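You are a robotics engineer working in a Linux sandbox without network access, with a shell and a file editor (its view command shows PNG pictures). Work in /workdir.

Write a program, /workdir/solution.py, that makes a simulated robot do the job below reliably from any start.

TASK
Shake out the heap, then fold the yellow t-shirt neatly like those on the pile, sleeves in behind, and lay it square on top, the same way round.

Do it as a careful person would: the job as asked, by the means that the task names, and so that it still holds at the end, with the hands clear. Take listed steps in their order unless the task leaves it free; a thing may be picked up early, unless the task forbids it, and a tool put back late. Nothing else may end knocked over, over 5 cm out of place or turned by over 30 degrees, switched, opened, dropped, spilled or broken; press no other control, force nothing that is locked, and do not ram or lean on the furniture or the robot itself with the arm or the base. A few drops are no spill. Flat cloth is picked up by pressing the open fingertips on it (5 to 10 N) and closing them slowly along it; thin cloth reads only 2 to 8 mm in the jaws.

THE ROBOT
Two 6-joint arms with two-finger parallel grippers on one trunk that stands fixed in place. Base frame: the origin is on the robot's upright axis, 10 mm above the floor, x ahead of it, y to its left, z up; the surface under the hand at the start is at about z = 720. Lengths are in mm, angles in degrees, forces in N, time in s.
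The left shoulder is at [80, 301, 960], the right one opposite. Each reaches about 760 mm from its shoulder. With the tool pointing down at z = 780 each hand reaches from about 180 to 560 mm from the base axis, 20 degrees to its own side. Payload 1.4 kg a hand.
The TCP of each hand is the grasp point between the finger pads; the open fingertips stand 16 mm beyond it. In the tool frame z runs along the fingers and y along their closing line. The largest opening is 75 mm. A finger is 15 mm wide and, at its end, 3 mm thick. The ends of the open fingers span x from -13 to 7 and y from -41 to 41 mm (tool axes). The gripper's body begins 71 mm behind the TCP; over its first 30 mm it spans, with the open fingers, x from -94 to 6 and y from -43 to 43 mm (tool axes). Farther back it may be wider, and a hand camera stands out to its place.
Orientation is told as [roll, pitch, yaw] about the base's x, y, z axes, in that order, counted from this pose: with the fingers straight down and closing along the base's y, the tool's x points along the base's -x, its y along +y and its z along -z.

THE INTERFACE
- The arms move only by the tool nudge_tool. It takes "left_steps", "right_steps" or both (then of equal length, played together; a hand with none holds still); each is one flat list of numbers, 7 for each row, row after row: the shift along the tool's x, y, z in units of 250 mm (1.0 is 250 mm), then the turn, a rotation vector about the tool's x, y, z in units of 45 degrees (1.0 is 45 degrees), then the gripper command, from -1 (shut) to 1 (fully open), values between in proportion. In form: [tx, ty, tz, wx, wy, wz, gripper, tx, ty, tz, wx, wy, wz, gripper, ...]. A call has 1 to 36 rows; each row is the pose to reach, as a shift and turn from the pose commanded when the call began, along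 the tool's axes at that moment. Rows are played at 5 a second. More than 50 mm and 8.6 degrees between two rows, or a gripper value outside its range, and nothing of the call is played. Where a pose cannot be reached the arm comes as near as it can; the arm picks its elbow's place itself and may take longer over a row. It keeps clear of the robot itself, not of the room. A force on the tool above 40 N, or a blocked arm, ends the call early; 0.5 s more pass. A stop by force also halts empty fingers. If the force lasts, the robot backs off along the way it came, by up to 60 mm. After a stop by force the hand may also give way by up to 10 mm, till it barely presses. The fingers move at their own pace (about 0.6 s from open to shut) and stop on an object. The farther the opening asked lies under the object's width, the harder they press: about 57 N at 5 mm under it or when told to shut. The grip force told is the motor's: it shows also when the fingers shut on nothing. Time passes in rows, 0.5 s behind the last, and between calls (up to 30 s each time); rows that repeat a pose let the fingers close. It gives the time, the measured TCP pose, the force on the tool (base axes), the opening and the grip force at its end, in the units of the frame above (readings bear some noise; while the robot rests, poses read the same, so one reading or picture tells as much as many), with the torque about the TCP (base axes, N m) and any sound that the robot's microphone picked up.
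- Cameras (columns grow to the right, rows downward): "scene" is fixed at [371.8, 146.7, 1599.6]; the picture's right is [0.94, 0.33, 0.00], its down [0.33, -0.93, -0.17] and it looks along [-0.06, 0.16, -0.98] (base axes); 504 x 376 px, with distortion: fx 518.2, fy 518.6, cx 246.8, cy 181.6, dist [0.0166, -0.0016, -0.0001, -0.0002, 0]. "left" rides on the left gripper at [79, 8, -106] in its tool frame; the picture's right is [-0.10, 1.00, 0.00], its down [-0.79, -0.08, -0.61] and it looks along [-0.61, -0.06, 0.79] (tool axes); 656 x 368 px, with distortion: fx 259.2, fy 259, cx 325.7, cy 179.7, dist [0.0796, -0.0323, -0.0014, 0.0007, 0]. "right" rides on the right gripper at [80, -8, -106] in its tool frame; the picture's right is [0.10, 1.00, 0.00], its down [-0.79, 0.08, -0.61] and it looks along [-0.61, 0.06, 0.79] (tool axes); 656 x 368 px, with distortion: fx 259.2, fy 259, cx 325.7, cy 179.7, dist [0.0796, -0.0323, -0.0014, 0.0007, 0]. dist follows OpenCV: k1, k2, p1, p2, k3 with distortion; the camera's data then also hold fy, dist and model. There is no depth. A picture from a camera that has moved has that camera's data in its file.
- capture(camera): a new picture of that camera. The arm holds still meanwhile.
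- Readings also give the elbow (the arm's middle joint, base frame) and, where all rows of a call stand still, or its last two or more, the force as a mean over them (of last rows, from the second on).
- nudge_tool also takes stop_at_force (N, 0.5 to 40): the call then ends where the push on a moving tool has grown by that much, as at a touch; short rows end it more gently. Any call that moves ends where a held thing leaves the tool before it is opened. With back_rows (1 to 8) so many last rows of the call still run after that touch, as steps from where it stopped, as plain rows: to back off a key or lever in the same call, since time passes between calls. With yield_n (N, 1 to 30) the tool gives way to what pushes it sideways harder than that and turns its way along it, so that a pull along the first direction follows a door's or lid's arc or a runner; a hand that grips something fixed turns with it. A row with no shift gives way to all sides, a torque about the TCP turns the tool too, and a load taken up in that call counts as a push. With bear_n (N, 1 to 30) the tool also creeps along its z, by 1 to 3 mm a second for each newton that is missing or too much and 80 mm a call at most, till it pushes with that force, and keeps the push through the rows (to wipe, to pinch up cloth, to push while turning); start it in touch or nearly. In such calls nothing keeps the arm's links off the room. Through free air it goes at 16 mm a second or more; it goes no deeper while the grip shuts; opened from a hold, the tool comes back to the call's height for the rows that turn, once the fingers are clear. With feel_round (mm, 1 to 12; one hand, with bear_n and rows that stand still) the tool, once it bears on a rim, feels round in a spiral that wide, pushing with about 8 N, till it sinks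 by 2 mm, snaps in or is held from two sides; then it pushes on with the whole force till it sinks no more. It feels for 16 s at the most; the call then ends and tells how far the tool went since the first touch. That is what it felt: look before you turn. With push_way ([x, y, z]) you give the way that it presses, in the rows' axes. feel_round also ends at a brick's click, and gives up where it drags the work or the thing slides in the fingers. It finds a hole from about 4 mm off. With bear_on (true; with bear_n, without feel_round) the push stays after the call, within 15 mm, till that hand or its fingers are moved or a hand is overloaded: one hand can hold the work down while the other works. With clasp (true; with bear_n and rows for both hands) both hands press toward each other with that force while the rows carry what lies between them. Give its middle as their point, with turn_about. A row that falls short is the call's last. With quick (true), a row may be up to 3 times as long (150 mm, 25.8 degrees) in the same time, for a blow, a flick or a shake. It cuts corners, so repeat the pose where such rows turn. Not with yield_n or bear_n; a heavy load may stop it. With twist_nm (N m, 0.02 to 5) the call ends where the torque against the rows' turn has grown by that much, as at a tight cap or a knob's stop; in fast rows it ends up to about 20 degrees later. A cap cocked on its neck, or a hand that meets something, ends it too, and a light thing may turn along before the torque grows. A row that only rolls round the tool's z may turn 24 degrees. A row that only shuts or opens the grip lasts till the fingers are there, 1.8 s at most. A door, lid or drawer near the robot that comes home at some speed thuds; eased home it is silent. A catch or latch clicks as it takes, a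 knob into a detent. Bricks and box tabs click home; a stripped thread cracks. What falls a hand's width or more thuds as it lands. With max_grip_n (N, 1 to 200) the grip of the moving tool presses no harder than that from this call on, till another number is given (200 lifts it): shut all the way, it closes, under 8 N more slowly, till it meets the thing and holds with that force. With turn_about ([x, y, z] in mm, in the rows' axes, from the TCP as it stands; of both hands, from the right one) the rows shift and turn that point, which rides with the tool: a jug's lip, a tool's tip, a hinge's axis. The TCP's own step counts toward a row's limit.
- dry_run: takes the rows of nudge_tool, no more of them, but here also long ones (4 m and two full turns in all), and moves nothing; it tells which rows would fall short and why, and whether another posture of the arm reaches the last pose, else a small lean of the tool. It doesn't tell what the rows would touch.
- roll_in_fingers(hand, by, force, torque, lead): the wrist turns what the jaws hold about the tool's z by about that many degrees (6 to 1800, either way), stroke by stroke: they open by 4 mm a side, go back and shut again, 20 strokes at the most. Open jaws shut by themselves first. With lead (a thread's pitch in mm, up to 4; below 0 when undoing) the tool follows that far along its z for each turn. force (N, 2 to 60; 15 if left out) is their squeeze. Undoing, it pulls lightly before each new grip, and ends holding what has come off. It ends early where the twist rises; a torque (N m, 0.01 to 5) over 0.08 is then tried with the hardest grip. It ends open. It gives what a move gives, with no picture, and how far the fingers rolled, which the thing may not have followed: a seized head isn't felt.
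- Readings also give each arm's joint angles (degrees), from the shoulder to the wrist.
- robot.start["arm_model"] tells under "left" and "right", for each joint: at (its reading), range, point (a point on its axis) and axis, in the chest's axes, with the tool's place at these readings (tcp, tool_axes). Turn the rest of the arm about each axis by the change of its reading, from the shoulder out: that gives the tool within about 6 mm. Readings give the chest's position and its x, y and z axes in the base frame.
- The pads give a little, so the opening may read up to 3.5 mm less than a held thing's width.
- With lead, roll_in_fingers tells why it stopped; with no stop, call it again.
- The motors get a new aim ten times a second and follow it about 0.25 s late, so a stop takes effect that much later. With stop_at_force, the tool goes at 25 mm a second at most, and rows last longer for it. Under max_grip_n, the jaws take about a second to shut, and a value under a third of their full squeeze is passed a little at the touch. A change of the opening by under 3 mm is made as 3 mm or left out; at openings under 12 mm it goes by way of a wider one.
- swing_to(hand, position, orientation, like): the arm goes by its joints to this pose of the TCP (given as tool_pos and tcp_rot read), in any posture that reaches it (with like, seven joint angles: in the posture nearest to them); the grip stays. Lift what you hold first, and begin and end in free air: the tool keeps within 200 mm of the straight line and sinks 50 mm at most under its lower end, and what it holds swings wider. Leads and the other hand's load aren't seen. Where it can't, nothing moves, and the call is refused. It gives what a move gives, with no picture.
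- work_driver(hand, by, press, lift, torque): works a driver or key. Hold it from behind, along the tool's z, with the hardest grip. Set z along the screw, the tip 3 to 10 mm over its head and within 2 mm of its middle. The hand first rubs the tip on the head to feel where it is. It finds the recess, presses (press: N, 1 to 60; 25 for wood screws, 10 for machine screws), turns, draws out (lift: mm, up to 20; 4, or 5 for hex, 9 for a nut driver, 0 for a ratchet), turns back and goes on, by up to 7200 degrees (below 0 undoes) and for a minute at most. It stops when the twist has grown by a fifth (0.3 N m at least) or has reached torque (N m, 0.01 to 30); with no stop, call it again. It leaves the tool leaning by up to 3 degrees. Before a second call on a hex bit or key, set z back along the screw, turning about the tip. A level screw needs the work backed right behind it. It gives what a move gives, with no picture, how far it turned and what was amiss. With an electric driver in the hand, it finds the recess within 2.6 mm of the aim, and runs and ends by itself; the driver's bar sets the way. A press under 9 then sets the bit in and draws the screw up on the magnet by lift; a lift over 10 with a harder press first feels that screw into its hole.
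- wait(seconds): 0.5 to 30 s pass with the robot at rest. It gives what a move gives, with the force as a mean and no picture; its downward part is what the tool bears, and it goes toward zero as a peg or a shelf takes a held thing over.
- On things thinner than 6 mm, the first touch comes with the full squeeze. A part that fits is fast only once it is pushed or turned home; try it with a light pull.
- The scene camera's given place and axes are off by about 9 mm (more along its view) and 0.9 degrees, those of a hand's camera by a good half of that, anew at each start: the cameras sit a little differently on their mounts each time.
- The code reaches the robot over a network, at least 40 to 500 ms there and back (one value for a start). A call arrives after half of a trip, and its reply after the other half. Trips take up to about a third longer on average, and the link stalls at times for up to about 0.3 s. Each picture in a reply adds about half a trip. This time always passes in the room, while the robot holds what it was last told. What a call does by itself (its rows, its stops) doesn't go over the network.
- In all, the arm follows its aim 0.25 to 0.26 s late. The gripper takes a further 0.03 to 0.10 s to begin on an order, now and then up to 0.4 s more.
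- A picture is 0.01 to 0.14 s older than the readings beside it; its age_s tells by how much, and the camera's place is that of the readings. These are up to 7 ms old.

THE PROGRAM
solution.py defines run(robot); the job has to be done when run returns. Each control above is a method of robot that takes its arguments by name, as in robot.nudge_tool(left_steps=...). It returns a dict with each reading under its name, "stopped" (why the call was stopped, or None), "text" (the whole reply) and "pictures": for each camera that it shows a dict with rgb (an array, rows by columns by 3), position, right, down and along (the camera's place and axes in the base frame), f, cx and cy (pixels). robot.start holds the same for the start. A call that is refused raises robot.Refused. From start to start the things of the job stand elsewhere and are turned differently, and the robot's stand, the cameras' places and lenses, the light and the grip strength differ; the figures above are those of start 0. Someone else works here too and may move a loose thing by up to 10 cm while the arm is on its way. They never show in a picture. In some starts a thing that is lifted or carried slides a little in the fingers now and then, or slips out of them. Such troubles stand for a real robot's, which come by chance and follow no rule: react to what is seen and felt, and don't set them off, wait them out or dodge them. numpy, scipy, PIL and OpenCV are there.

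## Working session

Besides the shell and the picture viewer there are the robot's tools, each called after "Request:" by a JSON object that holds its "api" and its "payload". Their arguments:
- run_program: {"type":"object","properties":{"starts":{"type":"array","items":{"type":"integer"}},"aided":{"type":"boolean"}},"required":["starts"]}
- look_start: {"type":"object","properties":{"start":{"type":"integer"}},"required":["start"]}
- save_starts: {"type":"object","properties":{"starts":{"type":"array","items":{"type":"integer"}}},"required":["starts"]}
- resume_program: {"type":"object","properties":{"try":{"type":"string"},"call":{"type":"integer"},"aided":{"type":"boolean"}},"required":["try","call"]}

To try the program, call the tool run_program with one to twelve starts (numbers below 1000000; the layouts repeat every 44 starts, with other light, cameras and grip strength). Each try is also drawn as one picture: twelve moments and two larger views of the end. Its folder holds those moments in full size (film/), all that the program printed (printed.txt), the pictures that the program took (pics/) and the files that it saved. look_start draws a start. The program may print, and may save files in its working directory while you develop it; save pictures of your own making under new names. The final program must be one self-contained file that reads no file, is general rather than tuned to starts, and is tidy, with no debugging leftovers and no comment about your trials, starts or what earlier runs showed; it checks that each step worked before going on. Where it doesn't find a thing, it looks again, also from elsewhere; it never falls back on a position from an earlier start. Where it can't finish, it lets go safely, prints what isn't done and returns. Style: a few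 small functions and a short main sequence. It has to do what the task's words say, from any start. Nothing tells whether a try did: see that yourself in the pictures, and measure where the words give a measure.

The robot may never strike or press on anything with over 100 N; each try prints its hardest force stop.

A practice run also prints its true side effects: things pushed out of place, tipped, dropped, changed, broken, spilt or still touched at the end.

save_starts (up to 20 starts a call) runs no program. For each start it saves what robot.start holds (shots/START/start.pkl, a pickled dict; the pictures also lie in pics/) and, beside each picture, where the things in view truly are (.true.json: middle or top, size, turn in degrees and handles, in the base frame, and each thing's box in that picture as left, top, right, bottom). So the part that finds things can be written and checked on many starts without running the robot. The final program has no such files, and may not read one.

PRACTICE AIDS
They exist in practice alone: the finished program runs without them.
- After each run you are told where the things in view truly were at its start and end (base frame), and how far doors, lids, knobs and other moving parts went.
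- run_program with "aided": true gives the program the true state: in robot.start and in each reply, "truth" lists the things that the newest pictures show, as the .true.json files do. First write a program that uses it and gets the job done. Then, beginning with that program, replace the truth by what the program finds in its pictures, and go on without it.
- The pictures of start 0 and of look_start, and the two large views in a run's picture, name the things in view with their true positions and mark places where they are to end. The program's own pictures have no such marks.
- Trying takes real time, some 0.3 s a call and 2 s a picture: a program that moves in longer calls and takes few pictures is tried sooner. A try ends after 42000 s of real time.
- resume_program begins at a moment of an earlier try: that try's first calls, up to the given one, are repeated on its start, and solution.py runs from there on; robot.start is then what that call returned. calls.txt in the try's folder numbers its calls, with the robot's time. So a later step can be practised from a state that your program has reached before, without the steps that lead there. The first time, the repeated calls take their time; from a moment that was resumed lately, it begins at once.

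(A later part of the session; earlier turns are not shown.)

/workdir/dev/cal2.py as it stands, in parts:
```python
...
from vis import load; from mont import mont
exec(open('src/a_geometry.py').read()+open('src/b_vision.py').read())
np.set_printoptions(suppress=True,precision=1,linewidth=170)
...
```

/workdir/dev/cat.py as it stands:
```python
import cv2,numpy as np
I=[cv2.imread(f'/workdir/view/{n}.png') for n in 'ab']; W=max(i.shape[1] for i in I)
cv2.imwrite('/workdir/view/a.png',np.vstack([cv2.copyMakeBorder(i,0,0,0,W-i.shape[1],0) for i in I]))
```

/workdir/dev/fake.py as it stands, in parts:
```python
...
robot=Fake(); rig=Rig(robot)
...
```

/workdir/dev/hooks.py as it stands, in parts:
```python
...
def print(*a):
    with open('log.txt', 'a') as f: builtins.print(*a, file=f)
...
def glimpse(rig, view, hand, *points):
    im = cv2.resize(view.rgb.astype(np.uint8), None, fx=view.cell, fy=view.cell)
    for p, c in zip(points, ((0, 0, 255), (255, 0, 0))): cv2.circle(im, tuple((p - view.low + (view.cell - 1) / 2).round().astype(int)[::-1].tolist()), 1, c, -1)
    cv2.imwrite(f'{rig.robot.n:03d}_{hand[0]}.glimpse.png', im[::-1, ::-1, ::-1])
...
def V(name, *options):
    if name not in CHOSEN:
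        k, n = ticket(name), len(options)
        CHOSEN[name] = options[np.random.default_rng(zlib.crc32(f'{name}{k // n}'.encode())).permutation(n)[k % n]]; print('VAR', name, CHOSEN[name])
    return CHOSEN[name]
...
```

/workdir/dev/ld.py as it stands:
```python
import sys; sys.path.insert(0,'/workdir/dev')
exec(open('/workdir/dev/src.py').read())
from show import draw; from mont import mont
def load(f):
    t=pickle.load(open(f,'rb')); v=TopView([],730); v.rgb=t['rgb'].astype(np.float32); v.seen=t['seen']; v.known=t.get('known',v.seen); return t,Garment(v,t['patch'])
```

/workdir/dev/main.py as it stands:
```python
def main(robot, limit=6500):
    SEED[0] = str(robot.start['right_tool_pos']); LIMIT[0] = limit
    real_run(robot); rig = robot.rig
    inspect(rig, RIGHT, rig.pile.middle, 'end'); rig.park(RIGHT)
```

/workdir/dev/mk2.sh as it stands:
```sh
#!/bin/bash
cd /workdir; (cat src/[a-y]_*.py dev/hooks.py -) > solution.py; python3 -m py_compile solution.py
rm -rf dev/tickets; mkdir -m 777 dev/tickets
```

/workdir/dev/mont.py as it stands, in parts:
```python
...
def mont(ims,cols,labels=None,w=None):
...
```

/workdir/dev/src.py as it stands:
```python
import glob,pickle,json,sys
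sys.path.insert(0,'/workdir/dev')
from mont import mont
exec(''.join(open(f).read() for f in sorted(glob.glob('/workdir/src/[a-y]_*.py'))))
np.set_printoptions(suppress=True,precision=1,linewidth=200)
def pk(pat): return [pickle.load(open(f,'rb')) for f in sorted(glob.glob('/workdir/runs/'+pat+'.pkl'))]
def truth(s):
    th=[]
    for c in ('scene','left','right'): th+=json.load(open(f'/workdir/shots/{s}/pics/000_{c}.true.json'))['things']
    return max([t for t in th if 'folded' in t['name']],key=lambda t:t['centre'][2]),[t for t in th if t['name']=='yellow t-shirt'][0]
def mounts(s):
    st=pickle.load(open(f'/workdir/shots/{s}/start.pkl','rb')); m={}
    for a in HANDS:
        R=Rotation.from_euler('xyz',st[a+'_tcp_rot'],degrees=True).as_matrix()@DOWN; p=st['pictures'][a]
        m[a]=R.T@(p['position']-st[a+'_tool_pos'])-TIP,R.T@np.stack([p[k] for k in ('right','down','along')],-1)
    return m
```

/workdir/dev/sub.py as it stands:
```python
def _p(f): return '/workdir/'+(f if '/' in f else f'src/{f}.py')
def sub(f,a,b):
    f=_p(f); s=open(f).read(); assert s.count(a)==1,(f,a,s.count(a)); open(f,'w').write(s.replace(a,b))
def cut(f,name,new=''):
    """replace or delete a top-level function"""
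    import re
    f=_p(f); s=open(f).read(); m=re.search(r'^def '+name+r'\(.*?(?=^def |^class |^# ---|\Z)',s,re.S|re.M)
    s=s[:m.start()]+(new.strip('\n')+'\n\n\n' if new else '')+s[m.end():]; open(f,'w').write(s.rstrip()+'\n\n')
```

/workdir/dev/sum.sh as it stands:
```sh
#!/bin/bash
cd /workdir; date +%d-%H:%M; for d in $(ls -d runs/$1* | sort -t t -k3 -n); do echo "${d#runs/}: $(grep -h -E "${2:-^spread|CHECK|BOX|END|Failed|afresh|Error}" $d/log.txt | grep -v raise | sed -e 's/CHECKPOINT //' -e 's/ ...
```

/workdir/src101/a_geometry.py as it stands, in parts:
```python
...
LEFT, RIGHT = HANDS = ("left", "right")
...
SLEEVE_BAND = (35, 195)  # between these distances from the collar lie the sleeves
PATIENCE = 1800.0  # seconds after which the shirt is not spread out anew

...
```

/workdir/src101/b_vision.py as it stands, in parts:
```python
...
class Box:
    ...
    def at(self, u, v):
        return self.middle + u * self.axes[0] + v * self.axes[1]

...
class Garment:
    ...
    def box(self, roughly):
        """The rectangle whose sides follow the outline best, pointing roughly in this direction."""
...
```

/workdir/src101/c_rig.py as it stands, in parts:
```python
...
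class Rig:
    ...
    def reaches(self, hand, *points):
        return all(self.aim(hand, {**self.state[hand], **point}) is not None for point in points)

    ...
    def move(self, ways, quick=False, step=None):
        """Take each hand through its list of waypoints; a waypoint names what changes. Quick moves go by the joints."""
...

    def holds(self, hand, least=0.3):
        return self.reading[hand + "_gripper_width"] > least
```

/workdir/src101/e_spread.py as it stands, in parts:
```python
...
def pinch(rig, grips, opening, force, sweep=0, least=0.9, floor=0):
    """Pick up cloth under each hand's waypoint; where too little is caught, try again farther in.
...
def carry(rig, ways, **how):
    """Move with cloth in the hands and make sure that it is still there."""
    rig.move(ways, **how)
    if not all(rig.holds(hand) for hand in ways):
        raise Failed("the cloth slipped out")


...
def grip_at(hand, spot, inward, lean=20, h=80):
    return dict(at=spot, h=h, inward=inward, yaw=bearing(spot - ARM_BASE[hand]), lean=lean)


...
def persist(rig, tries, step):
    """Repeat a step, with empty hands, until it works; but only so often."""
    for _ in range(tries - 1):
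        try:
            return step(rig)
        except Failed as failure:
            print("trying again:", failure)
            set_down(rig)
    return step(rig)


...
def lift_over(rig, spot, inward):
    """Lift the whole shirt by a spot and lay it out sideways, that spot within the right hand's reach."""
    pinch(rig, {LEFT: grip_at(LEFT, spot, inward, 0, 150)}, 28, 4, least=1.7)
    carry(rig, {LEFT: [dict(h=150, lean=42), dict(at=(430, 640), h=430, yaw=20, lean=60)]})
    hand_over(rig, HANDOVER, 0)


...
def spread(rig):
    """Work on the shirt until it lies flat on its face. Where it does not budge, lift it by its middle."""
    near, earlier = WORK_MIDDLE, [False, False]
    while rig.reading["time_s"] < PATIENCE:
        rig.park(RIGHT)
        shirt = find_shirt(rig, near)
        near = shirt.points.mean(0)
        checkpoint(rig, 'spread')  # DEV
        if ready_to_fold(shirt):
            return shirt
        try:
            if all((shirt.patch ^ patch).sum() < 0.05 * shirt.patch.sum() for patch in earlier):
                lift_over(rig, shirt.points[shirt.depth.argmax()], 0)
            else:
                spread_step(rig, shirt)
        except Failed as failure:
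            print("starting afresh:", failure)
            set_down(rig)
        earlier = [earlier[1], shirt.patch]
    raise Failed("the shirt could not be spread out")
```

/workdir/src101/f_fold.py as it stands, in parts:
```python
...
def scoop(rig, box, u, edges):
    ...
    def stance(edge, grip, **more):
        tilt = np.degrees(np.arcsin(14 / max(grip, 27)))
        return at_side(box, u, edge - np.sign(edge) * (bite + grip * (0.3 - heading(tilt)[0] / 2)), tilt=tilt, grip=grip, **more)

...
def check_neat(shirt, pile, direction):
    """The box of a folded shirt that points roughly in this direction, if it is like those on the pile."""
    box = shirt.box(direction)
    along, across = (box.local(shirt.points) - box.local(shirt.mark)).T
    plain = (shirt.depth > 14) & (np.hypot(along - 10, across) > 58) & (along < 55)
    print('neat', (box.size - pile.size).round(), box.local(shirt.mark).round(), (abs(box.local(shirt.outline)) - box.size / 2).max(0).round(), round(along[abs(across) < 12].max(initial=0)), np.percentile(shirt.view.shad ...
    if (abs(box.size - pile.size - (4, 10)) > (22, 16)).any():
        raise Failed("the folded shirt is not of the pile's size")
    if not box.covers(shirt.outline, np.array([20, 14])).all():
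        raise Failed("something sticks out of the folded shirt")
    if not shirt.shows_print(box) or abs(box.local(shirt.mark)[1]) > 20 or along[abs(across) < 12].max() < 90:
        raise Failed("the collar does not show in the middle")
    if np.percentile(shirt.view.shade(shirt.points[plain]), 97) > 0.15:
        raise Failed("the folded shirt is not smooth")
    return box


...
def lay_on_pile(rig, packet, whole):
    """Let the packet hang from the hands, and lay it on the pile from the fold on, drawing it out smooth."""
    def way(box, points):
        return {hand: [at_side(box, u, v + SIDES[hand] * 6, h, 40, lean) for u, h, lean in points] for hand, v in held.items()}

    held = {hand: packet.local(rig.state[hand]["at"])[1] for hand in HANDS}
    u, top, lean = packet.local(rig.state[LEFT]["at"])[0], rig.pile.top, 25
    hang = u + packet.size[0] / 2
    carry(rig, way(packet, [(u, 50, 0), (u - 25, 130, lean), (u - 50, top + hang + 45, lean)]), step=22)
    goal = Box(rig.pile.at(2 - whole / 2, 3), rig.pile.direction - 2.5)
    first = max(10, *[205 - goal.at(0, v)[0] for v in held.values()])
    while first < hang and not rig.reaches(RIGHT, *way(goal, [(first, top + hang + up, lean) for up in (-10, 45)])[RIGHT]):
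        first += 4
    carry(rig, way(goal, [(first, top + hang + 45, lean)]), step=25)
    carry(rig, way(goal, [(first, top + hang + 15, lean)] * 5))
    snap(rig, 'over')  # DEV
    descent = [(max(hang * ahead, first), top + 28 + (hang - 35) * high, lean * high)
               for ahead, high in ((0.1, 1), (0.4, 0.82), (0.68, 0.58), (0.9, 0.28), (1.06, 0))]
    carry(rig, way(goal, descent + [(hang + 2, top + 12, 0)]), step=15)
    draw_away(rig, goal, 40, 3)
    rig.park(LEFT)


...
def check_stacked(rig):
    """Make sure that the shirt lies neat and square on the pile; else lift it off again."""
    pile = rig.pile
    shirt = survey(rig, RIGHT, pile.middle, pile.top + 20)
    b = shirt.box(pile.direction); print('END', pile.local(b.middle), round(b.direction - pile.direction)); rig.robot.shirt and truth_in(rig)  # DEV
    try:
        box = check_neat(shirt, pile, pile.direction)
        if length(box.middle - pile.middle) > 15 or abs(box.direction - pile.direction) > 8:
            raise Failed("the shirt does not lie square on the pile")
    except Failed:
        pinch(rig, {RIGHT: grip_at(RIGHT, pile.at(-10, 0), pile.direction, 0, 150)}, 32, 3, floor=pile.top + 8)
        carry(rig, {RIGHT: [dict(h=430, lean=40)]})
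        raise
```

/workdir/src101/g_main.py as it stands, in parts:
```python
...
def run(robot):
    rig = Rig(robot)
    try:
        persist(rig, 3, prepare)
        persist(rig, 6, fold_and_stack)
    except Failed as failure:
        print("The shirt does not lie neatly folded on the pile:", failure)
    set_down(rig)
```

View /workdir/view/a.png

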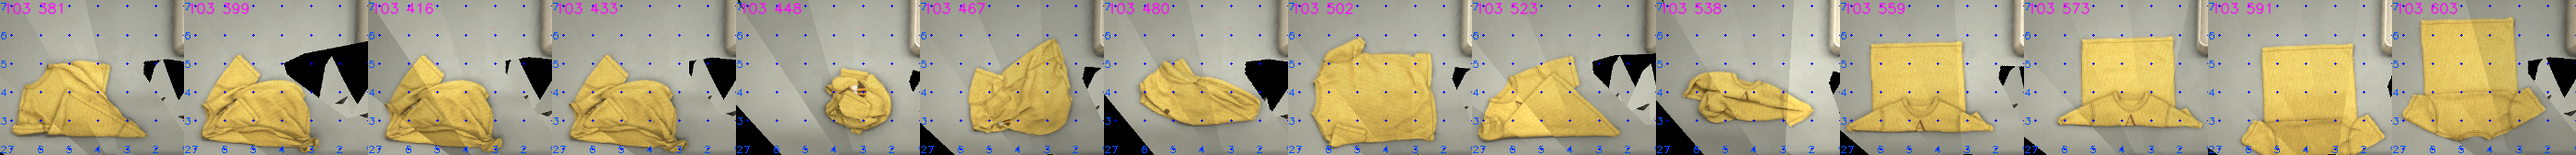

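```bash
cd /workdir && python3 - <<'E'
exec(open('dev/sub.py').read())
sub('a_geometry','PATIENCE = 1800.0  # seconds after which the shirt is not spread out anew','PATIENCE = 2400.0  # seconds after which a step that failed is not begun anew')
sub('e_spread','''[dict(h=150, lean=42), dict(at=(430, 640)''','''[dict(at=np.maximum(spot, (290, 0)), h=150, lean=42), dict(at=(430, 640)''')
sub('e_spread','''    """Repeat a step, with empty hands, until it works; but only so often."""''','''    """Repeat a step, with empty hands, until it works; but only so often, and while there is time."""''')
sub('e_spread','''        except Failed as failure:
            print("trying again:", failure)
''','''        except Failed as failure:
            if not rig.has_time():
                raise
            print("trying again:", failure)
''')
sub('e_spread','''    while rig.reading["time_s"] < PATIENCE:
''','''    for _ in range(16):
''')
sub('c_rig','''    def holds(self''','''    def has_time(self):
        return self.reading["time_s"] < PATIENCE

    def holds(self''')
sub('f_fold','''(abs(box.size - pile.size - (4, 10)) > (22, 16)).any()''','''(abs(box.size - pile.size - (-1, 5)) > 16.5).any()''')
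sub('f_fold','''    carry(rig, way(goal, descent + [(hang + 2, top + 12, 0)]), step=15)
''','''    with suppress(Failed):  # from here on the shirt is left on the pile and judged by its looks
        rig.move(way(goal, descent + [(hang + 2, top + 12, 0)]), step=15)
''')
sub('f_fold','''        pinch(rig, {RIGHT: grip_at(RIGHT, pile.at(-10, 0), pile.direction, 0, 150)}, 32, 3, floor=pile.top + 8)
        carry(rig, {RIGHT: [dict(h=430, lean=40)]})
''','''        if rig.has_time():
            pinch(rig, {RIGHT: grip_at(RIGHT, pile.at(-10, 0), pile.direction, 0, 150)}, 32, 3, floor=pile.top + 8)
            carry(rig, {RIGHT: [dict(h=430, lean=40)]})
''')
sub('g_main','persist(rig, 6, fold_and_stack)','persist(rig, 9, fold_and_stack)')
E
python3 dev/fake.py <<'E' | head -40
for hand in HANDS:
    print(hand)
    for x in (216,226,236,246,256,266,280):
        print(x,''.join('.' if rig.reaches(hand,dict(grip_at(hand,np.array([x,y]),0,42,150),grip=0,roll=0,spin=0)) else 'X' for y in range(100,660,20)))
for y in (200,286,340,420,500):
    spot=np.array([216.,y]); robot.verbose=0
    pinch(rig, {LEFT: grip_at(LEFT, spot, 0, 0, 150)}, 28, 4, least=1.7); robot.verbose=1
    rig.move({LEFT: [dict(at=np.maximum(spot, (290, 0)), h=150, lean=42), dict(at=(430, 640), h=430, yaw=20, lean=60)]})
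E
```

```text
left
216 ........XXXXX...............
226 ............................
236 ............................
246 ............................
256 ............................
266 ............................
280 ............................
right
216 ...................XXXXXXXXX
226 ...................XXXXXXXXX
236 ...................XXXXXXXXX
246 ...................XXXXXXXXX
256 ...................XXXXXXXXX
266 ..................XXXXXXXXXX
280 ..................XXXXXXXXXX
rows 8 gap 57@5 camh 173 camx 154 l [214. 201. 792.] lean -4..10
rows 19 gap 61@5 camh 146 camx 154 l [219. 198. 762.] lean -25..-4
rows 26 gap 70@0 camh 164 camx 161 l [ 416.  635. 1174.] lean -18..60
rows 9 gap 138@6 camh 189 camx 173 l [218. 286. 794.] lean -17..48
rows 19 gap 152@15 camh 147 camx 173 l [221. 286. 762.] lean -27..-17
rows 27 gap 161@6 camh 166 camx 163 l [ 416.  635. 1174.] lean -20..60
rows 8 gap 229@5 camh 187 camx 170 l [217. 340. 794.] lean -15..48
rows 19 gap 220@15 camh 147 camx 170 l [220. 342. 762.] lean -26..-15
rows 25 gap 197@11 camh 165 camx 169 l [ 416.  635. 1174.] lean -19..60
rows 8 gap 246@3 camh 167 camx 151 l [214. 418. 791.] lean -0..48
rows 20 gap 276@0 camh 145 camx 154 l [219. 423. 762.] lean -24..-2
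rows 23 gap 259@15 camh 164 camx 160 l [ 416.  635. 1174.] lean -18..60
rows 8 gap 246@3 camh 167 camx 166 l [214. 498. 791.] lean -0..48
rows 20 gap 311@0 camh 139 camx 168 l [217. 502. 761.] lean -18..-2
rows 21 gap 259@12 camh 161 camx 177 l [ 416.  635. 1174.] lean -13..60
```

```bash
cd /workdir && python3 - <<'E'
exec(open('dev/sub.py').read())
sub('f_fold','''np.arcsin(14 / max(grip, 27))''','''np.arcsin(min(V('drop', 14, 18) / max(grip, 1), 0.52))''')
E
rm -rf runs/095_* runs/096_* runs/099_* runs/100_*/*.pkl; dev/mk2.sh < dev/main.py
```

```text
(no output)
```

Request:
{"api": "run_program", "payload": {"starts": [132,133,134,135,136,137,138,139,140,141,142,143]}}

```text
start 132: the program ran to its end; ended at 901 s after 571 calls; force stops 0; side effects: none; picture: runs/102_start132/film.png
truly, at the start (base frame, mm): yellow t-shirt middle [441.0, 305.0, 757.0], its own corners (two of the hem, then the upper outer ends) [[438.0, 384.0, 726.0], [445.0, 312.0, 726.0], [341.0, 258.0, 726.0], [519.0, 358.0, 726.0]], the middle of its top edge [416.0, 222.0, 730.0], 20% lying open; folded yellow t-shirt middle [356.0, -78.0, 756.0], turned -105.0 degrees; folded yellow t-shirt middle [366.0, -79.0, 735.0], turned -108.0 degrees
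truly, at the end (base frame, mm): yellow t-shirt middle [340.0, -65.0, 778.0], its own corners (two of the hem, then the upper outer ends) [[402.0, -69.0, 775.0], [384.0, -101.0, 774.0], [401.0, -33.0, 790.0], [326.0, -53.0, 778.0]], the middle of its top edge [456.0, -112.0, 768.0], 30% lying open

start 133: the program ran to its end; ended at 494 s after 285 calls; force stops 0; side effects: none; picture: runs/102_start133/film.png
truly, at the start (base frame, mm): yellow t-shirt middle [437.0, 291.0, 759.0], its own corners (two of the hem, then the upper outer ends) [[437.0, 370.0, 729.0], [442.0, 298.0, 729.0], [336.0, 248.0, 729.0], [517.0, 340.0, 729.0]], the middle of its top edge [409.0, 209.0, 732.0], 20% lying open; folded yellow t-shirt middle [367.0, -92.0, 759.0], turned -95.0 degrees; folded yellow t-shirt middle [377.0, -91.0, 737.0], turned -97.0 degrees
truly, at the end (base frame, mm): yellow t-shirt middle [360.0, -90.0, 782.0], its own corners (two of the hem, then the upper outer ends) [[440.0, -60.0, 783.0], [416.0, -92.0, 778.0], [397.0, -63.0, 792.0], [339.0, -60.0, 782.0]], the middle of its top edge [474.0, -106.0, 771.0], 28% lying open

start 134: the program ran to its end; ended at 924 s after 464 calls; force stops 0; side effects: none; picture: runs/102_start134/film.png
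truly, at the start (base frame, mm): yellow t-shirt middle [433.0, 175.0, 760.0], its own corners (two of the hem, then the upper outer ends) [[429.0, 96.0, 729.0], [428.0, 168.0, 729.0], [536.0, 213.0, 729.0], [351.0, 129.0, 729.0]], the middle of its top edge [465.0, 256.0, 733.0], 20% lying open; folded yellow t-shirt middle [338.0, -150.0, 759.0], turned -115.0 degrees; folded yellow t-shirt middle [348.0, -148.0, 738.0], turned -118.0 degrees
truly, at the end (base frame, mm): yellow t-shirt middle [328.0, -151.0, 783.0], its own corners (two of the hem, then the upper outer ends) [[411.0, -171.0, 779.0], [301.0, -207.0, 788.0], [376.0, -118.0, 791.0], [327.0, -132.0, 787.0]], the middle of its top edge [437.0, -203.0, 771.0], 28% lying open; folded yellow t-shirt middle [338.0, -150.0, 759.0], turned -115.0 degrees; folded yellow t-shirt middle [348.0, -148.0, 738.0], turned -118.0 degrees

start 135: the program ran to its end; ended at 434 s after 290 calls; force stops 0; side effects: none; picture: runs/102_start135/film.png
truly, at the start (base frame, mm): yellow t-shirt middle [459.0, 178.0, 758.0], its own corners (two of the hem, then the upper outer ends) [[459.0, 257.0, 727.0], [464.0, 184.0, 727.0], [358.0, 134.0, 727.0], [539.0, 227.0, 727.0]], the middle of its top edge [431.0, 95.0, 731.0], 20% lying open; folded yellow t-shirt middle [391.0, -192.0, 757.0], turned -77.0 degrees; folded yellow t-shirt middle [401.0, -181.0, 736.0], turned -80.0 degrees
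truly, at the end (base frame, mm): yellow t-shirt middle [365.0, -190.0, 780.0], its own corners (two of the hem, then the upper outer ends) [[441.0, -146.0, 769.0], [321.0, -126.0, 769.0], [383.0, -233.0, 768.0], [372.0, -179.0, 768.0]], the middle of its top edge [494.0, -171.0, 769.0], 31% lying open; folded yellow t-shirt middle [391.0, -192.0, 757.0], turned -77.0 degrees; folded yellow t-shirt middle [401.0, -181.0, 736.0], turned -80.0 degrees

start 136: the program ran to its end; ended at 2435 s after 1741 calls; force stops 0; side effects: none; picture: runs/102_start136/film.png
truly, at the start (base frame, mm): yellow t-shirt middle [438.0, 285.0, 764.0], its own corners (two of the hem, then the upper outer ends) [[433.0, 364.0, 734.0], [442.0, 292.0, 734.0], [340.0, 235.0, 733.0], [514.0, 340.0, 733.0]], the middle of its top edge [416.0, 201.0, 737.0], 20% lying open; folded yellow t-shirt middle [342.0, -133.0, 764.0], turned -87.0 degrees; folded yellow t-shirt middle [353.0, -128.0, 742.0], turned -90.0 degrees
truly, at the end (base frame, mm): yellow t-shirt middle [202.0, -203.0, 769.0], its own corners (two of the hem, then the upper outer ends) [[265.0, -166.0, 785.0], [214.0, -188.0, 800.0], [221.0, -138.0, 773.0], [189.0, -164.0, 762.0]], the middle of its top edge [267.0, -194.0, 793.0], 19% lying open; folded yellow t-shirt middle [343.0, -133.0, 764.0], turned -87.0 degrees; folded yellow t-shirt middle [353.0, -128.0, 742.0], turned -90.0 degrees

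start 137: the program ran to its end; ended at 431 s after 291 calls; force stops 0; side effects: none; picture: runs/102_start137/film.png
truly, at the start (base frame, mm): yellow t-shirt middle [407.0, 230.0, 755.0], its own corners (two of the hem, then the upper outer ends) [[403.0, 309.0, 725.0], [412.0, 237.0, 725.0], [309.0, 182.0, 724.0], [484.0, 285.0, 724.0]], the middle of its top edge [384.0, 147.0, 728.0], 20% lying open; folded yellow t-shirt middle [347.0, -103.0, 755.0], turned -89.0 degrees; folded yellow t-shirt middle [357.0, -99.0, 733.0], turned -91.0 degrees
truly, at the end (base frame, mm): yellow t-shirt middle [329.0, -97.0, 777.0], its own corners (two of the hem, then the upper outer ends) [[397.0, -73.0, 775.0], [350.0, -135.0, 776.0], [386.0, -76.0, 779.0], [304.0, -69.0, 782.0]], the middle of its top edge [446.0, -94.0, 767.0], 30% lying open; folded yellow t-shirt middle [347.0, -102.0, 755.0], turned -88.0 degrees

start 138: the program ran to its end; ended at 462 s after 307 calls; force stops 0; side effects: none; picture: runs/102_start138/film.png
truly, at the start (base frame, mm): yellow t-shirt middle [460.0, 333.0, 761.0], its own corners (two of the hem, then the upper outer ends) [[453.0, 412.0, 730.0], [464.0, 340.0, 730.0], [363.0, 282.0, 730.0], [535.0, 390.0, 730.0]], the middle of its top edge [439.0, 249.0, 734.0], 20% lying open; folded yellow t-shirt middle [385.0, -64.0, 760.0], turned -95.0 degrees; folded yellow t-shirt middle [395.0, -67.0, 739.0], turned -97.0 degrees
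truly, at the end (base frame, mm): yellow t-shirt middle [366.0, -60.0, 784.0], its own corners (two of the hem, then the upper outer ends) [[426.0, -65.0, 779.0], [413.0, -70.0, 783.0], [397.0, -20.0, 790.0], [364.0, -48.0, 779.0]], the middle of its top edge [479.0, -79.0, 772.0], 27% lying open

start 139: the program ran to its end; ended at 489 s after 307 calls; force stops 0; side effects: none; picture: runs/102_start139/film.png
truly, at the start (base frame, mm): yellow t-shirt middle [401.0, 321.0, 759.0], its own corners (two of the hem, then the upper outer ends) [[406.0, 242.0, 729.0], [397.0, 314.0, 728.0], [499.0, 371.0, 728.0], [324.0, 266.0, 728.0]], the middle of its top edge [423.0, 405.0, 732.0], 20% lying open; folded yellow t-shirt middle [319.0, -70.0, 758.0], turned -103.0 degrees; folded yellow t-shirt middle [329.0, -70.0, 737.0], turned -105.0 degrees
truly, at the end (base frame, mm): yellow t-shirt middle [305.0, -63.0, 782.0], its own corners (two of the hem, then the upper outer ends) [[381.0, -61.0, 779.0], [331.0, -119.0, 782.0], [348.0, -29.0, 796.0], [287.0, -32.0, 778.0]], the middle of its top edge [417.0, -97.0, 770.0], 27% lying open

start 140: the program ran to its end; ended at 809 s after 501 calls; force stops 1, the hardest at 40 N; side effects: none; picture: runs/102_start140/film.png
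truly, at the start (base frame, mm): yellow t-shirt middle [431.0, 269.0, 761.0], its own corners (two of the hem, then the upper outer ends) [[432.0, 349.0, 731.0], [436.0, 276.0, 731.0], [330.0, 226.0, 731.0], [512.0, 319.0, 731.0]], the middle of its top edge [404.0, 187.0, 735.0], 20% lying open; folded yellow t-shirt middle [322.0, -106.0, 761.0], turned -67.0 degrees; folded yellow t-shirt middle [329.0, -102.0, 740.0], turned -69.0 degrees
truly, at the end (base frame, mm): yellow t-shirt middle [288.0, -97.0, 786.0], its own corners (two of the hem, then the upper outer ends) [[348.0, -57.0, 773.0], [249.0, -97.0, 773.0], [289.0, -152.0, 772.0], [274.0, -72.0, 799.0]], the middle of its top edge [396.0, -57.0, 773.0], 28% lying open; folded yellow t-shirt middle [322.0, -106.0, 761.0], turned -67.0 degrees

start 141: the program ran to its end; ended at 531 s after 316 calls; force stops 0; side effects: none; picture: runs/102_start141/film.png
truly, at the start (base frame, mm): yellow t-shirt middle [476.0, 313.0, 758.0], its own corners (two of the hem, then the upper outer ends) [[478.0, 234.0, 727.0], [472.0, 306.0, 727.0], [576.0, 358.0, 727.0], [397.0, 261.0, 727.0]], the middle of its top edge [502.0, 396.0, 731.0], 20% lying open; folded yellow t-shirt middle [403.0, -84.0, 757.0], turned -103.0 degrees; folded yellow t-shirt middle [413.0, -87.0, 736.0], turned -106.0 degrees
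truly, at the end (base frame, mm): yellow t-shirt middle [394.0, -71.0, 780.0], its own corners (two of the hem, then the upper outer ends) [[466.0, -71.0, 777.0], [443.0, -103.0, 776.0], [432.0, -61.0, 777.0], [383.0, -40.0, 790.0]], the middle of its top edge [506.0, -100.0, 769.0], 30% lying open

start 142: the program ran to its end; ended at 452 s after 303 calls; force stops 0; side effects: none; picture: runs/102_start142/film.png
truly, at the start (base frame, mm): yellow t-shirt middle [459.0, 261.0, 759.0], its own corners (two of the hem, then the upper outer ends) [[460.0, 182.0, 728.0], [454.0, 254.0, 728.0], [559.0, 306.0, 728.0], [380.0, 210.0, 728.0]], the middle of its top edge [485.0, 344.0, 732.0], 20% lying open; folded yellow t-shirt middle [380.0, -83.0, 758.0], turned -59.0 degrees; folded yellow t-shirt middle [385.0, -78.0, 737.0], turned -62.0 degrees
truly, at the end (base frame, mm): yellow t-shirt middle [365.0, -84.0, 782.0], its own corners (two of the hem, then the upper outer ends) [[422.0, -35.0, 778.0], [430.0, -108.0, 782.0], [358.0, -44.0, 791.0], [353.0, -81.0, 775.0]], the middle of its top edge [463.0, -34.0, 770.0], 28% lying open

start 143: the program ran to its end; ended at 1450 s after 815 calls; force stops 0; side effects: none; picture: runs/102_start143/film.png
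truly, at the start (base frame, mm): yellow t-shirt middle [403.0, 302.0, 765.0], its own corners (two of the hem, then the upper outer ends) [[399.0, 381.0, 735.0], [408.0, 309.0, 735.0], [305.0, 252.0, 735.0], [480.0, 357.0, 735.0]], the middle of its top edge [381.0, 218.0, 739.0], 20% lying open; folded yellow t-shirt middle [312.0, -91.0, 765.0], turned -94.0 degrees; folded yellow t-shirt middle [322.0, -92.0, 744.0], turned -97.0 degrees; laundry basket middle [651.0, 4.0, 776.0], turned -94.0 degrees
truly, at the end (base frame, mm): yellow t-shirt middle [297.0, -79.0, 788.0], its own corners (two of the hem, then the upper outer ends) [[369.0, -84.0, 784.0], [356.0, -91.0, 787.0], [350.0, -31.0, 795.0], [267.0, -60.0, 784.0]], the middle of its top edge [417.0, -95.0, 777.0], 28% lying open
```

```bash
cd /workdir && W=75 dev/sum.sh 102 'VAR|BOX|^neat|^END|afresh|again:|Error|TimeUp|^spread|^scoop|^The' | cut -c1-1800 | head -40; python3 dev/neat.py 102 end 6; python3 dev/stereo.py 102 end 6 | head -14; python3 dev/cat.py
```

```text
05-08:56
102_start132: spread [236. 447.] 5 [412, 419];BOX [406. 179.];neat [ 7. 22.] [-12. 5.] [12. 6.] 120 0.06;trying again: the folded shirt is not of the pile's size;neat [ 7. 23.] [-10. 10.] [10. 6.] 120 0.06;trying again: the folded shirt is not of the pile's size;spread [230. 442.] 1 [423, 417];BOX [417. 176.];neat [13. 9.] [-17. -4.] [11. 6.] 130 0.07;drop 18;scoop 34 7.0 6.1;END [-4.1 3.7] -3;neat [14. 10.] [-14. -5.] [8. 6.] 125 0.06;
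102_start133: spread [228. 463.] 1 [425, 427];BOX [414. 168.];neat [1. 9.] [-20. -9.] [11. 5.] 124 0.05;drop 14;scoop 34 8.1 4.6;scoop 42 6.0;END [ 3.1 -2. ] 3;neat [3. 8.] [-19. -8.] [8. 5.] 126 0.05;
102_start134: spread [221. 455.] -1 [392, 402];spread [224. 466.] 4 [428, 428];BOX [422. 170.];neat [6. 2.] [-22. -7.] [10. 4.] 131 0.07;drop 14;scoop 31 4.1 7.8;scoop 39 8.4;END [ 5.7 -5. ] 4;neat [3. 9.] [-23. -9.] [8. 6.] 130 0.05;
102_start135: spread [218. 446.] 3 [427, 426];BOX [414. 172.];neat [4. 7.] [-11. -1.] [12. 8.] 116 0.06;drop 18;scoop 37 7.5 5.8;END [-3.4 -1.7] 0;neat [14. 13.] [-6. -3.] [10. 9.] 115 0.13;
102_start136: spread [220. 451.] 1 [424, 424];BOX [411. 159.];neat [ 4. -2.] [-20. 3.] [9. 7.] 125 0.06;drop 18;scoop 30 3.3 7.0;scoop 38 4.1;scoop 45 6.7;END [-29. -15.9] 18;neat [58. 2.] [ 2. 21.] [17. 37.] 149 0.26;trying again: the cloth was not caught;starting afresh: the cloth was not caught;starting afresh: there is no cloth where it should be;starting afresh: there is no cloth where it should be;starting afresh: [ 156. -186.] is out of the left hand's reach;starting afresh: there is no cloth where it should be;starting afresh: there is no cloth where it should be;starting afresh: there is no cloth where it should be;starting afresh: [ 156. -186.] is out of the left hand's reach;starting afresh: there is no cloth where it should be;starting afresh: there is no cloth where it should be;starting afresh: [ 156. -188.] is out of the left hand's reach;trying again: left hand out of reach, approached as far as the arm can;starting afresh: the cloth was not caught;starting afresh: there is no cloth where it should be;starting afresh: there is no cloth where it should be;starting afresh: [ 158. -186.] is out of the left hand's reach;starting afresh: there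 is no cloth where it should be;starting afresh: there is no cloth where it should be;starting afresh: there is no cloth where it should be;starting afresh: [ 156. -188.] is out of the left hand's reach;starting afresh: there is no cloth where it should be;starting afresh: there is no cloth where it should be;starting afresh: there is no cloth where it should be;starting afresh: [ 156. -186.] is out of the left hand's reach;starting afresh: there is no cloth where it should be;starting afresh: there is no cloth where it should be;starting afresh: there is no cloth where it should be;starting afresh: [ 156. -186.] is out 
102_start137: spread [223. 461.] 1 [416, 417];BOX [414. 175.];neat [ 6. 16.] [-18. 2.] [16. 6.] 128 0.06;drop 14;scoop 39 7.7 4.2;scoop 47 6.6;END [-4.9 4.3] 1;neat [ 7. 18.] [-16. 1.] [11. 4.] 122 0.05;
102_start138: spread [235. 449.] 3 [431, 433];BOX [414. 164.];neat [4. 6.] [-15. -2.] [13. 6.] 121 0.06;drop 18;scoop 32 7.6 3.5;scoop 40 3.5;scoop 47 3.5;trying again: not all layers were caught;neat [8. 4.] [-15. -2.] [11. 8.] 121 0.09;scoop 30 5.7 3.5;scoop 38 8.1 6.2;END [-7.1 -0.2] 3;neat [5. 5.] [-13. -0.] [12. 7.] 120 0.06;
102_start139: spread [222. 468.] -1 [424, 430];BOX [413. 156.];neat [ 3. -1.] [-21. -3.] [11. 7.] 128 0.06;drop 14;scoop 32 6.9 7.2;END [-5.1 0.3] 2;neat [4. 1.] [-14. -10.] [7. 4.] 122 0.08;
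102_start140: spread [230. 431.] 6 [423, 422];BOX [406. 174.];neat [ 8. 13.] [-11. -2.] [10. 7.] 118 0.05;drop 18;scoop 38 7.0 3.4;trying again: stopped in row 19 (right hand): the force on the tool passed ;neat [12. 14.] [-12. 1.] [9. 3.] 120 0.05;scoop 35 8.5 4.7;scoop 43 4.3;scoop 50 6.7;END [-8.8 9.4] -5;neat [ 8. 10.] [-6. 5.] [11. 6.] 114 0.11;
102_start141: spread [217. 439.] -1 [418, 422];BOX [409. 169.];neat [ 4. 13.] [-15. 1.] [12. 5.] 122 0.06;drop 14;scoop 37 8.6 4.0;scoop 45 6.8;END [-0.6 9.1] 1;neat [ 5. 20.] [-11. -0.] [7. 4.] 119 0.07;
102_start142: spread [223. 472.] -1 [426, 420];BOX [416. 171.];neat [4. 3.] [-15. -4.] [9. 6.] 120 0.06;drop 18;scoop 34 6.4 6.7;END [-2.5 3.1] 0;neat [0. 7.] [-11. -3.] [9. 4.] 109 0.06;
102_start143: spread [230. 448.] 3 [415, 418];BOX [403. 167.];neat [-3. 4.] [-12. -4.] [13. 6.] 115 0.06;drop 14;scoop 32 7.0 3.5;scoop 40 6.1;END [-5.2 -1.2] -1;neat [2. 0.] [ -7. -10.] [8. 5.] 116 0.22;trying again: the folded shirt is not smooth;trying again: the shirt could not be spread out;spread [228. 455.] 4 [430, 432];BOX [417. 156.];neat [10. -1.] [-26. -3.] [13. 7.] 138 0.06;scoop 30 8.0 3.5;scoop 38 3.5;scoop 45 6.4;END [-1. 5.7] 0;neat [11. 2.] [-22. -6.] [12. 6.] 131 0.06;
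102/132 end h[8, 14, 20, 22] u[-121, 116] v[-93, 106] 237x199 fill 0.81
102/133 end h[14, 24, 30, 32] u[-110, 119] v[-96, 93] 229x189 fill 0.88
102/134 end h[10, 20, 26, 28] u[-109, 124] v[-107, 89] 233x196 fill 0.85
102/135 end h[6, 20, 30, 74] u[-123, 119] v[-109, 100] 242x209 fill 0.88
102/136 end h[-32, -14, 0, 74] u[-140, 138] v[-125, 124] 278x249 fill 0.82
102/137 end h[12, 20, 26, 74] u[-120, 121] v[-96, 113] 241x209 fill 0.83
102/138 end h[10, 20, 22, 36] u[-116, 110] v[-100, 91] 226x191 fill 0.86
102/139 end h[8, 18, 28, 74] u[-116, 110] v[-92, 93] 226x185 fill 0.86
102/140 end h[10, 22, 28, 32] u[-127, 106] v[-88, 114] 233x202 fill 0.85
102/141 end h[22, 30, 38, 74] u[-113, 114] v[-93, 106] 227x199 fill 0.94
102/142 end h[10, 18, 22, 64] u[-110, 113] v[-92, 98] 223x190 fill 0.91
102/143 end h[16, 24, 30, 74] u[-120, 123] v[-86, 98] 243x184 fill 0.90
```

View /workdir/view/a.png

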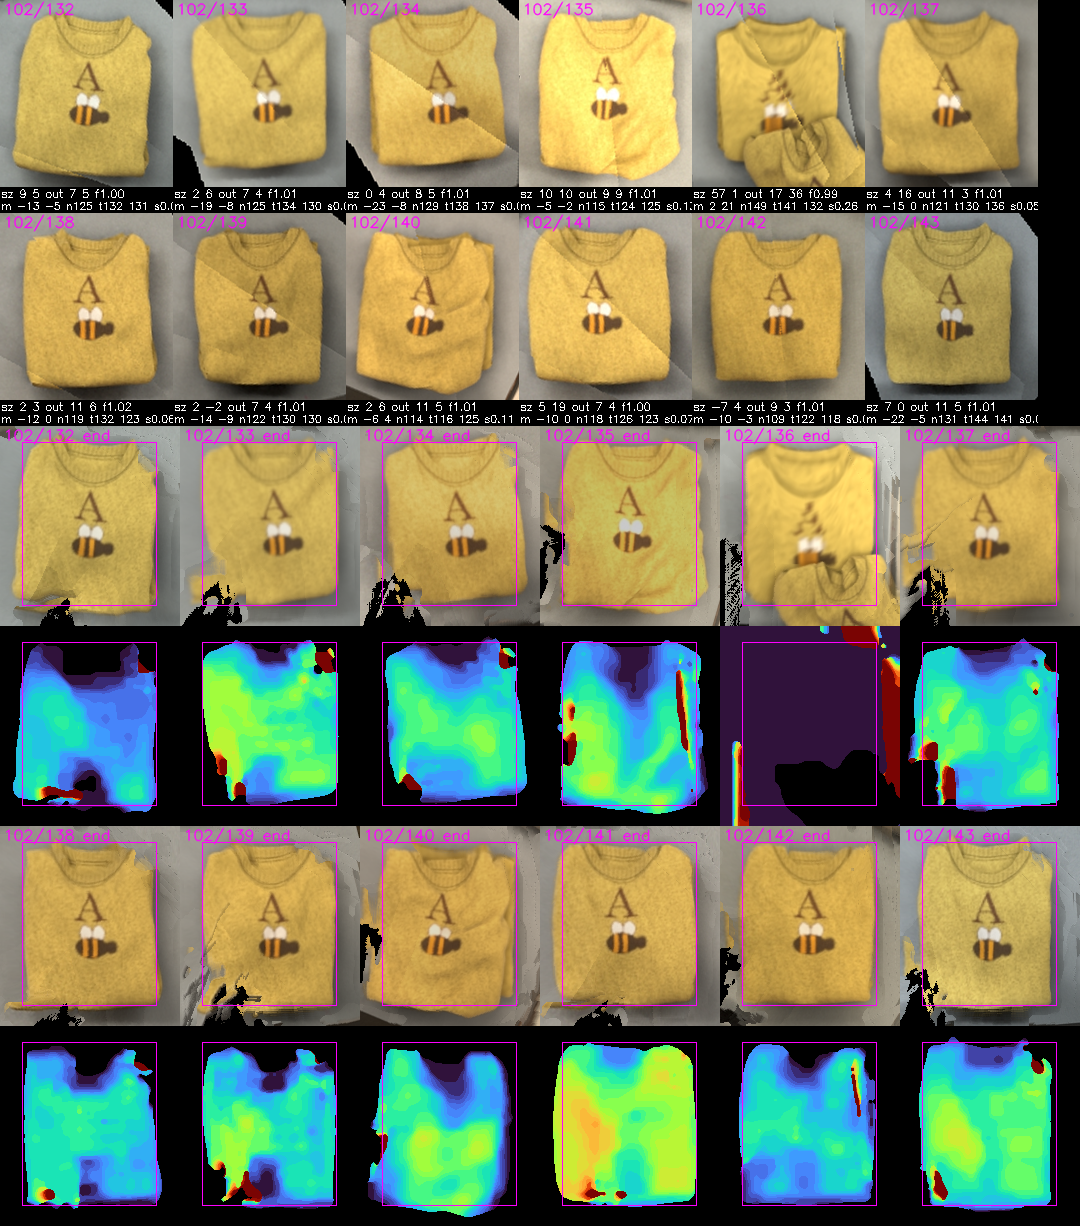

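```bash
cd /workdir && grep -B7 -A14 -m1 '^scoop' runs/102_start136/log.txt | cut -c1-230 | head -26; for s in 138 140 135 137; do echo == $s; grep -B5 -A1 -m1 '^scoop' runs/102_start$s/log.txt | cut -c1-200; grep -E '^fit|^flat' runs/102_start$s/log.txt | cut -c1-220| tr '\n' ';'; echo; done | head -50; grep 'CHECKPOINT across' runs/102_*/log.txt | sed 's/runs.102_start//; s/.log.txt:CHECKPOINT across//' | tr '\n' ';'
```

```text
[234] survey across area 37168 print 0.318 
pile [ 315.8 -134.9] 3 [209.4 176.2] 45 [-35.9  -1.1]
VAR drop 18
[235 t=365 w=1475] L [366 384  64] l-0 e[0 3 0] g75.1 R [407 233  52] l34 e[ -4  -2 -16] g75.1 
edge left 6.239847365046927
edge right -19.923814894618317
[238 t=371 w=1541] L [367 372  13] l-1 e[-1 -2  1] g3.3 R [405 269  15] l32 e[ 5  1 -1] g7.0 
scoop 30 3.3 7.0
[239 t=377 w=1649] L [370 362  14] l-1 e[-1 -4  1] g4.1 
scoop 38 4.1
[240 t=382 w=1746] L [371 356  15] l-1 e[-2 -4  2] g6.7 
scoop 45 6.7
[241 t=386 w=1827] L [320 348 227] l29 e[-3 -3 -2] g6.3 R [353 249 225] l32 e[-1  2 -5] g7.0 
[242 t=392 w=1966] L [212 -75 228] l31 e[-1  2 -1] g6.3 R [ 215 -185  230] l35 e[0 0 1] g6.7 
[243 t=394 w=2005] L [214 -76 201] l31 e[0 1 2] g6.3 R [ 214 -185  200] l34 e[-1  0  0] g6.7 
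[245 t=397 w=2063] L [216 -79 178] l31 e[-127   -7  132] g6.3 R [ 205 -185  174] l20 e[-135    2  128] g6.7  right hand out of reach, approached as far as the arm can: row 7 (row 7: the arm would meet the robot's body; short by 2.
[248 t=402 w=2137] L [223 650 222] l10 e[-7 10  0] g75.1 
CHECKPOINT end 249
[250 t=404 w=2159] R [ 363 -176   95] l-1 e[ -5  -5 -15] g75.1 
[251 t=407 w=2169] R [ 367 -173  106] l-0 e[-1 -1 -3] g75.1 
[252 t=408 w=2169] R [363 -89 113] l0 e[-1  3  3] g75.1 
[253 t=410 w=2171] R [363 -91 106] l-0 e[ 0  1 -4] g75.1 
== 138
VAR drop 18
[235 t=338 w=1379] L [386 373  64] l0 e[3 2 0] g75.1 R [392 216  63] l28 e[-5 -3 -5] g75.1 
edge left 1.9929743169657996
edge right -3.1569528839290086
[238 t=345 w=1447] L [382 358  13] l-1 e[-2 -2  1] g7.6 R [396 234  13] l7 e[ 2 -2  0] g3.5 
scoop 32 7.6 3.5
[239 t=351 w=1530] R [398 244  16] l12 e[4 1 2] g3.5 
fit 1.32 [-0.   0.   1.2 -6.1 -3.4  0.9 -6.   4.7  1.7 -0.2  0.3 -0.  -1.   0.2 -5.7] [ -0.   -0.1   0.4  -0.1  -2.1   2.4   6.   -4.7  -1.7  -0.1  -0.3  -0.1   9.4   1.5 -12.4] [354.5 -67.7 763.5];flat 259 -2 -1;flat 105 3 3;flat 219 7 4;flat 121 -3 3;
== 140
VAR drop 18
[429 t=682 w=2844] L [367 358  65] l-0 e[-1  2  1] g74.5 R [368 202  62] l23 e[ 0  0 -5] g74.5 
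edge left 0.9926421538459493
edge right -3.002442598020508
[432 t=688 w=2879] L [365 339  14] l-1 e[-3 -4  1] g7.0 R [368 220  11] l1 e[ 0  1 -1] g3.4 
scoop 38 7.0 3.4
[433 t=692 w=2916] R [367 211  11] l1 e[ -2 -16   0] g18.4 stopped in row 19 (right hand): the force on the tool passed its limit at 40 N (the readings are from after the stop); the commanded pose is 
fit 0.93 [ 0.1  0.2 -0.4 -0.3 -2.2  5.8 13.1  7.  -2.2  0.7 -0.1 -0.1 -4.5 -1.6  5.9] [  0.   -0.3  -0.1  -6.1   0.8   2.4 -13.1  -7.    2.2   0.    0.2  -0.    0.9  -1.6  -0.3] [ 297.8 -125.1  768.2];flat 242 1 -1;flat 99 -1 -1;flat 235 -20 -8;flat 102 -19 -8;
== 135
VAR drop 18
[242 t=353 w=1350] L [376 371  63] l-0 e[-1  2 -1] g75.1 R [382 219  59] l26 e[-6  2 -9] g74.5 
edge left -1.8027809419385648
edge right 1.8027809419385221
[245 t=359 w=1410] L [377 350  13] l-1 e[-1 -4  1] g7.5 R [388 227  11] l3 e[ 1 -1 -1] g5.8 
scoop 37 7.5 5.8
[246 t=363 w=1458] L [327 354 225] l30 e[-2 -2 -2] g7.5 R [338 220 221] l31 e[ 0  1 -6] g5.8 
fit 0.93 [ 0.   0.1  0.3 -2.2 -3.3 -4.7 -0.5  3.6 -0.4  0.2  0.2  0.  -5.5  4.4  0.7] [-0.  -0.3  0.3 -0.4 -1.4 -0.9  0.5 -3.6  0.4 -0.   0.2 -0.   1.1  2.9  6.9] [ 354.2 -205.7  763. ];flat 265 0 -1;flat 107 6 5;flat 220 8 2;flat 121 -2 3;
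== 137
VAR drop 14
[240 t=344 w=1343] L [385 361  64] l-0 e[0 1 2] g74.9 R [394 205  67] l29 e[1 0 1] g74.5 
edge left 1.8342348291919421
edge right -4.211194640217698
[243 t=351 w=1407] L [383 342  14] l-1 e[-3 -5  2] g7.7 R [394 224  13] l5 e[1 1 1] g4.2 
scoop 39 7.7 4.2
[244 t=357 w=1497] R [395 232  13] l8 e[3 1 0] g6.6 
fit 0.75 [ 0.  -0.1  0.3 -1.9 -1.   0.7  2.7  6.3  0.5  0.2  0.4 -0.   3.6  0.1 -6.4] [ -0.   -0.3  -0.2  -2.2   1.7  -0.2  -2.7  -6.3  -0.5   0.    0.3  -0.1   6.3   7.4 -10.4] [ 314.6 -102.2  760.2];flat 264 4 0;flat 107 11 5;flat 224 8 0;flat 119 -5 2;
132 203;132 222;132 490;132 510;133 206;133 225;134 385;134 404;135 212;135 231;136 205;136 224;137 210;137 229;138 205;138 224;139 227;139 246;140 398;140 418;141 235;141 254;142 225;142 244;143 207;143 227;143 735;143 754;
```

```bash
cd /workdir && python3 - <<'E'
import cv2,glob,numpy as np,sys,re
sys.path.insert(0,'dev'); from mont import mont
ims=[];lab=[]
for d in sorted(glob.glob('runs/10[12]_start*')):
    f=sorted(glob.glob(d+'/*_r.glimpse.png'))[0]; n=f.split('/')[-1].split('_')[0]
    im=cv2.imread(f'{d}/{n}_across_right.png')[40:290,190:470]
    r=re.search(r'^scoop (.*)',open(d+'/log.txt').read(),re.M).group(1)
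    ims.append(cv2.resize(im,None,fx=.8,fy=.8,interpolation=cv2.INTER_AREA)); lab.append(d.split('start')[1]+' '+r)
cv2.imwrite('view/a.png',mont(ims,6,lab))
E
```

```text
(no output)
```

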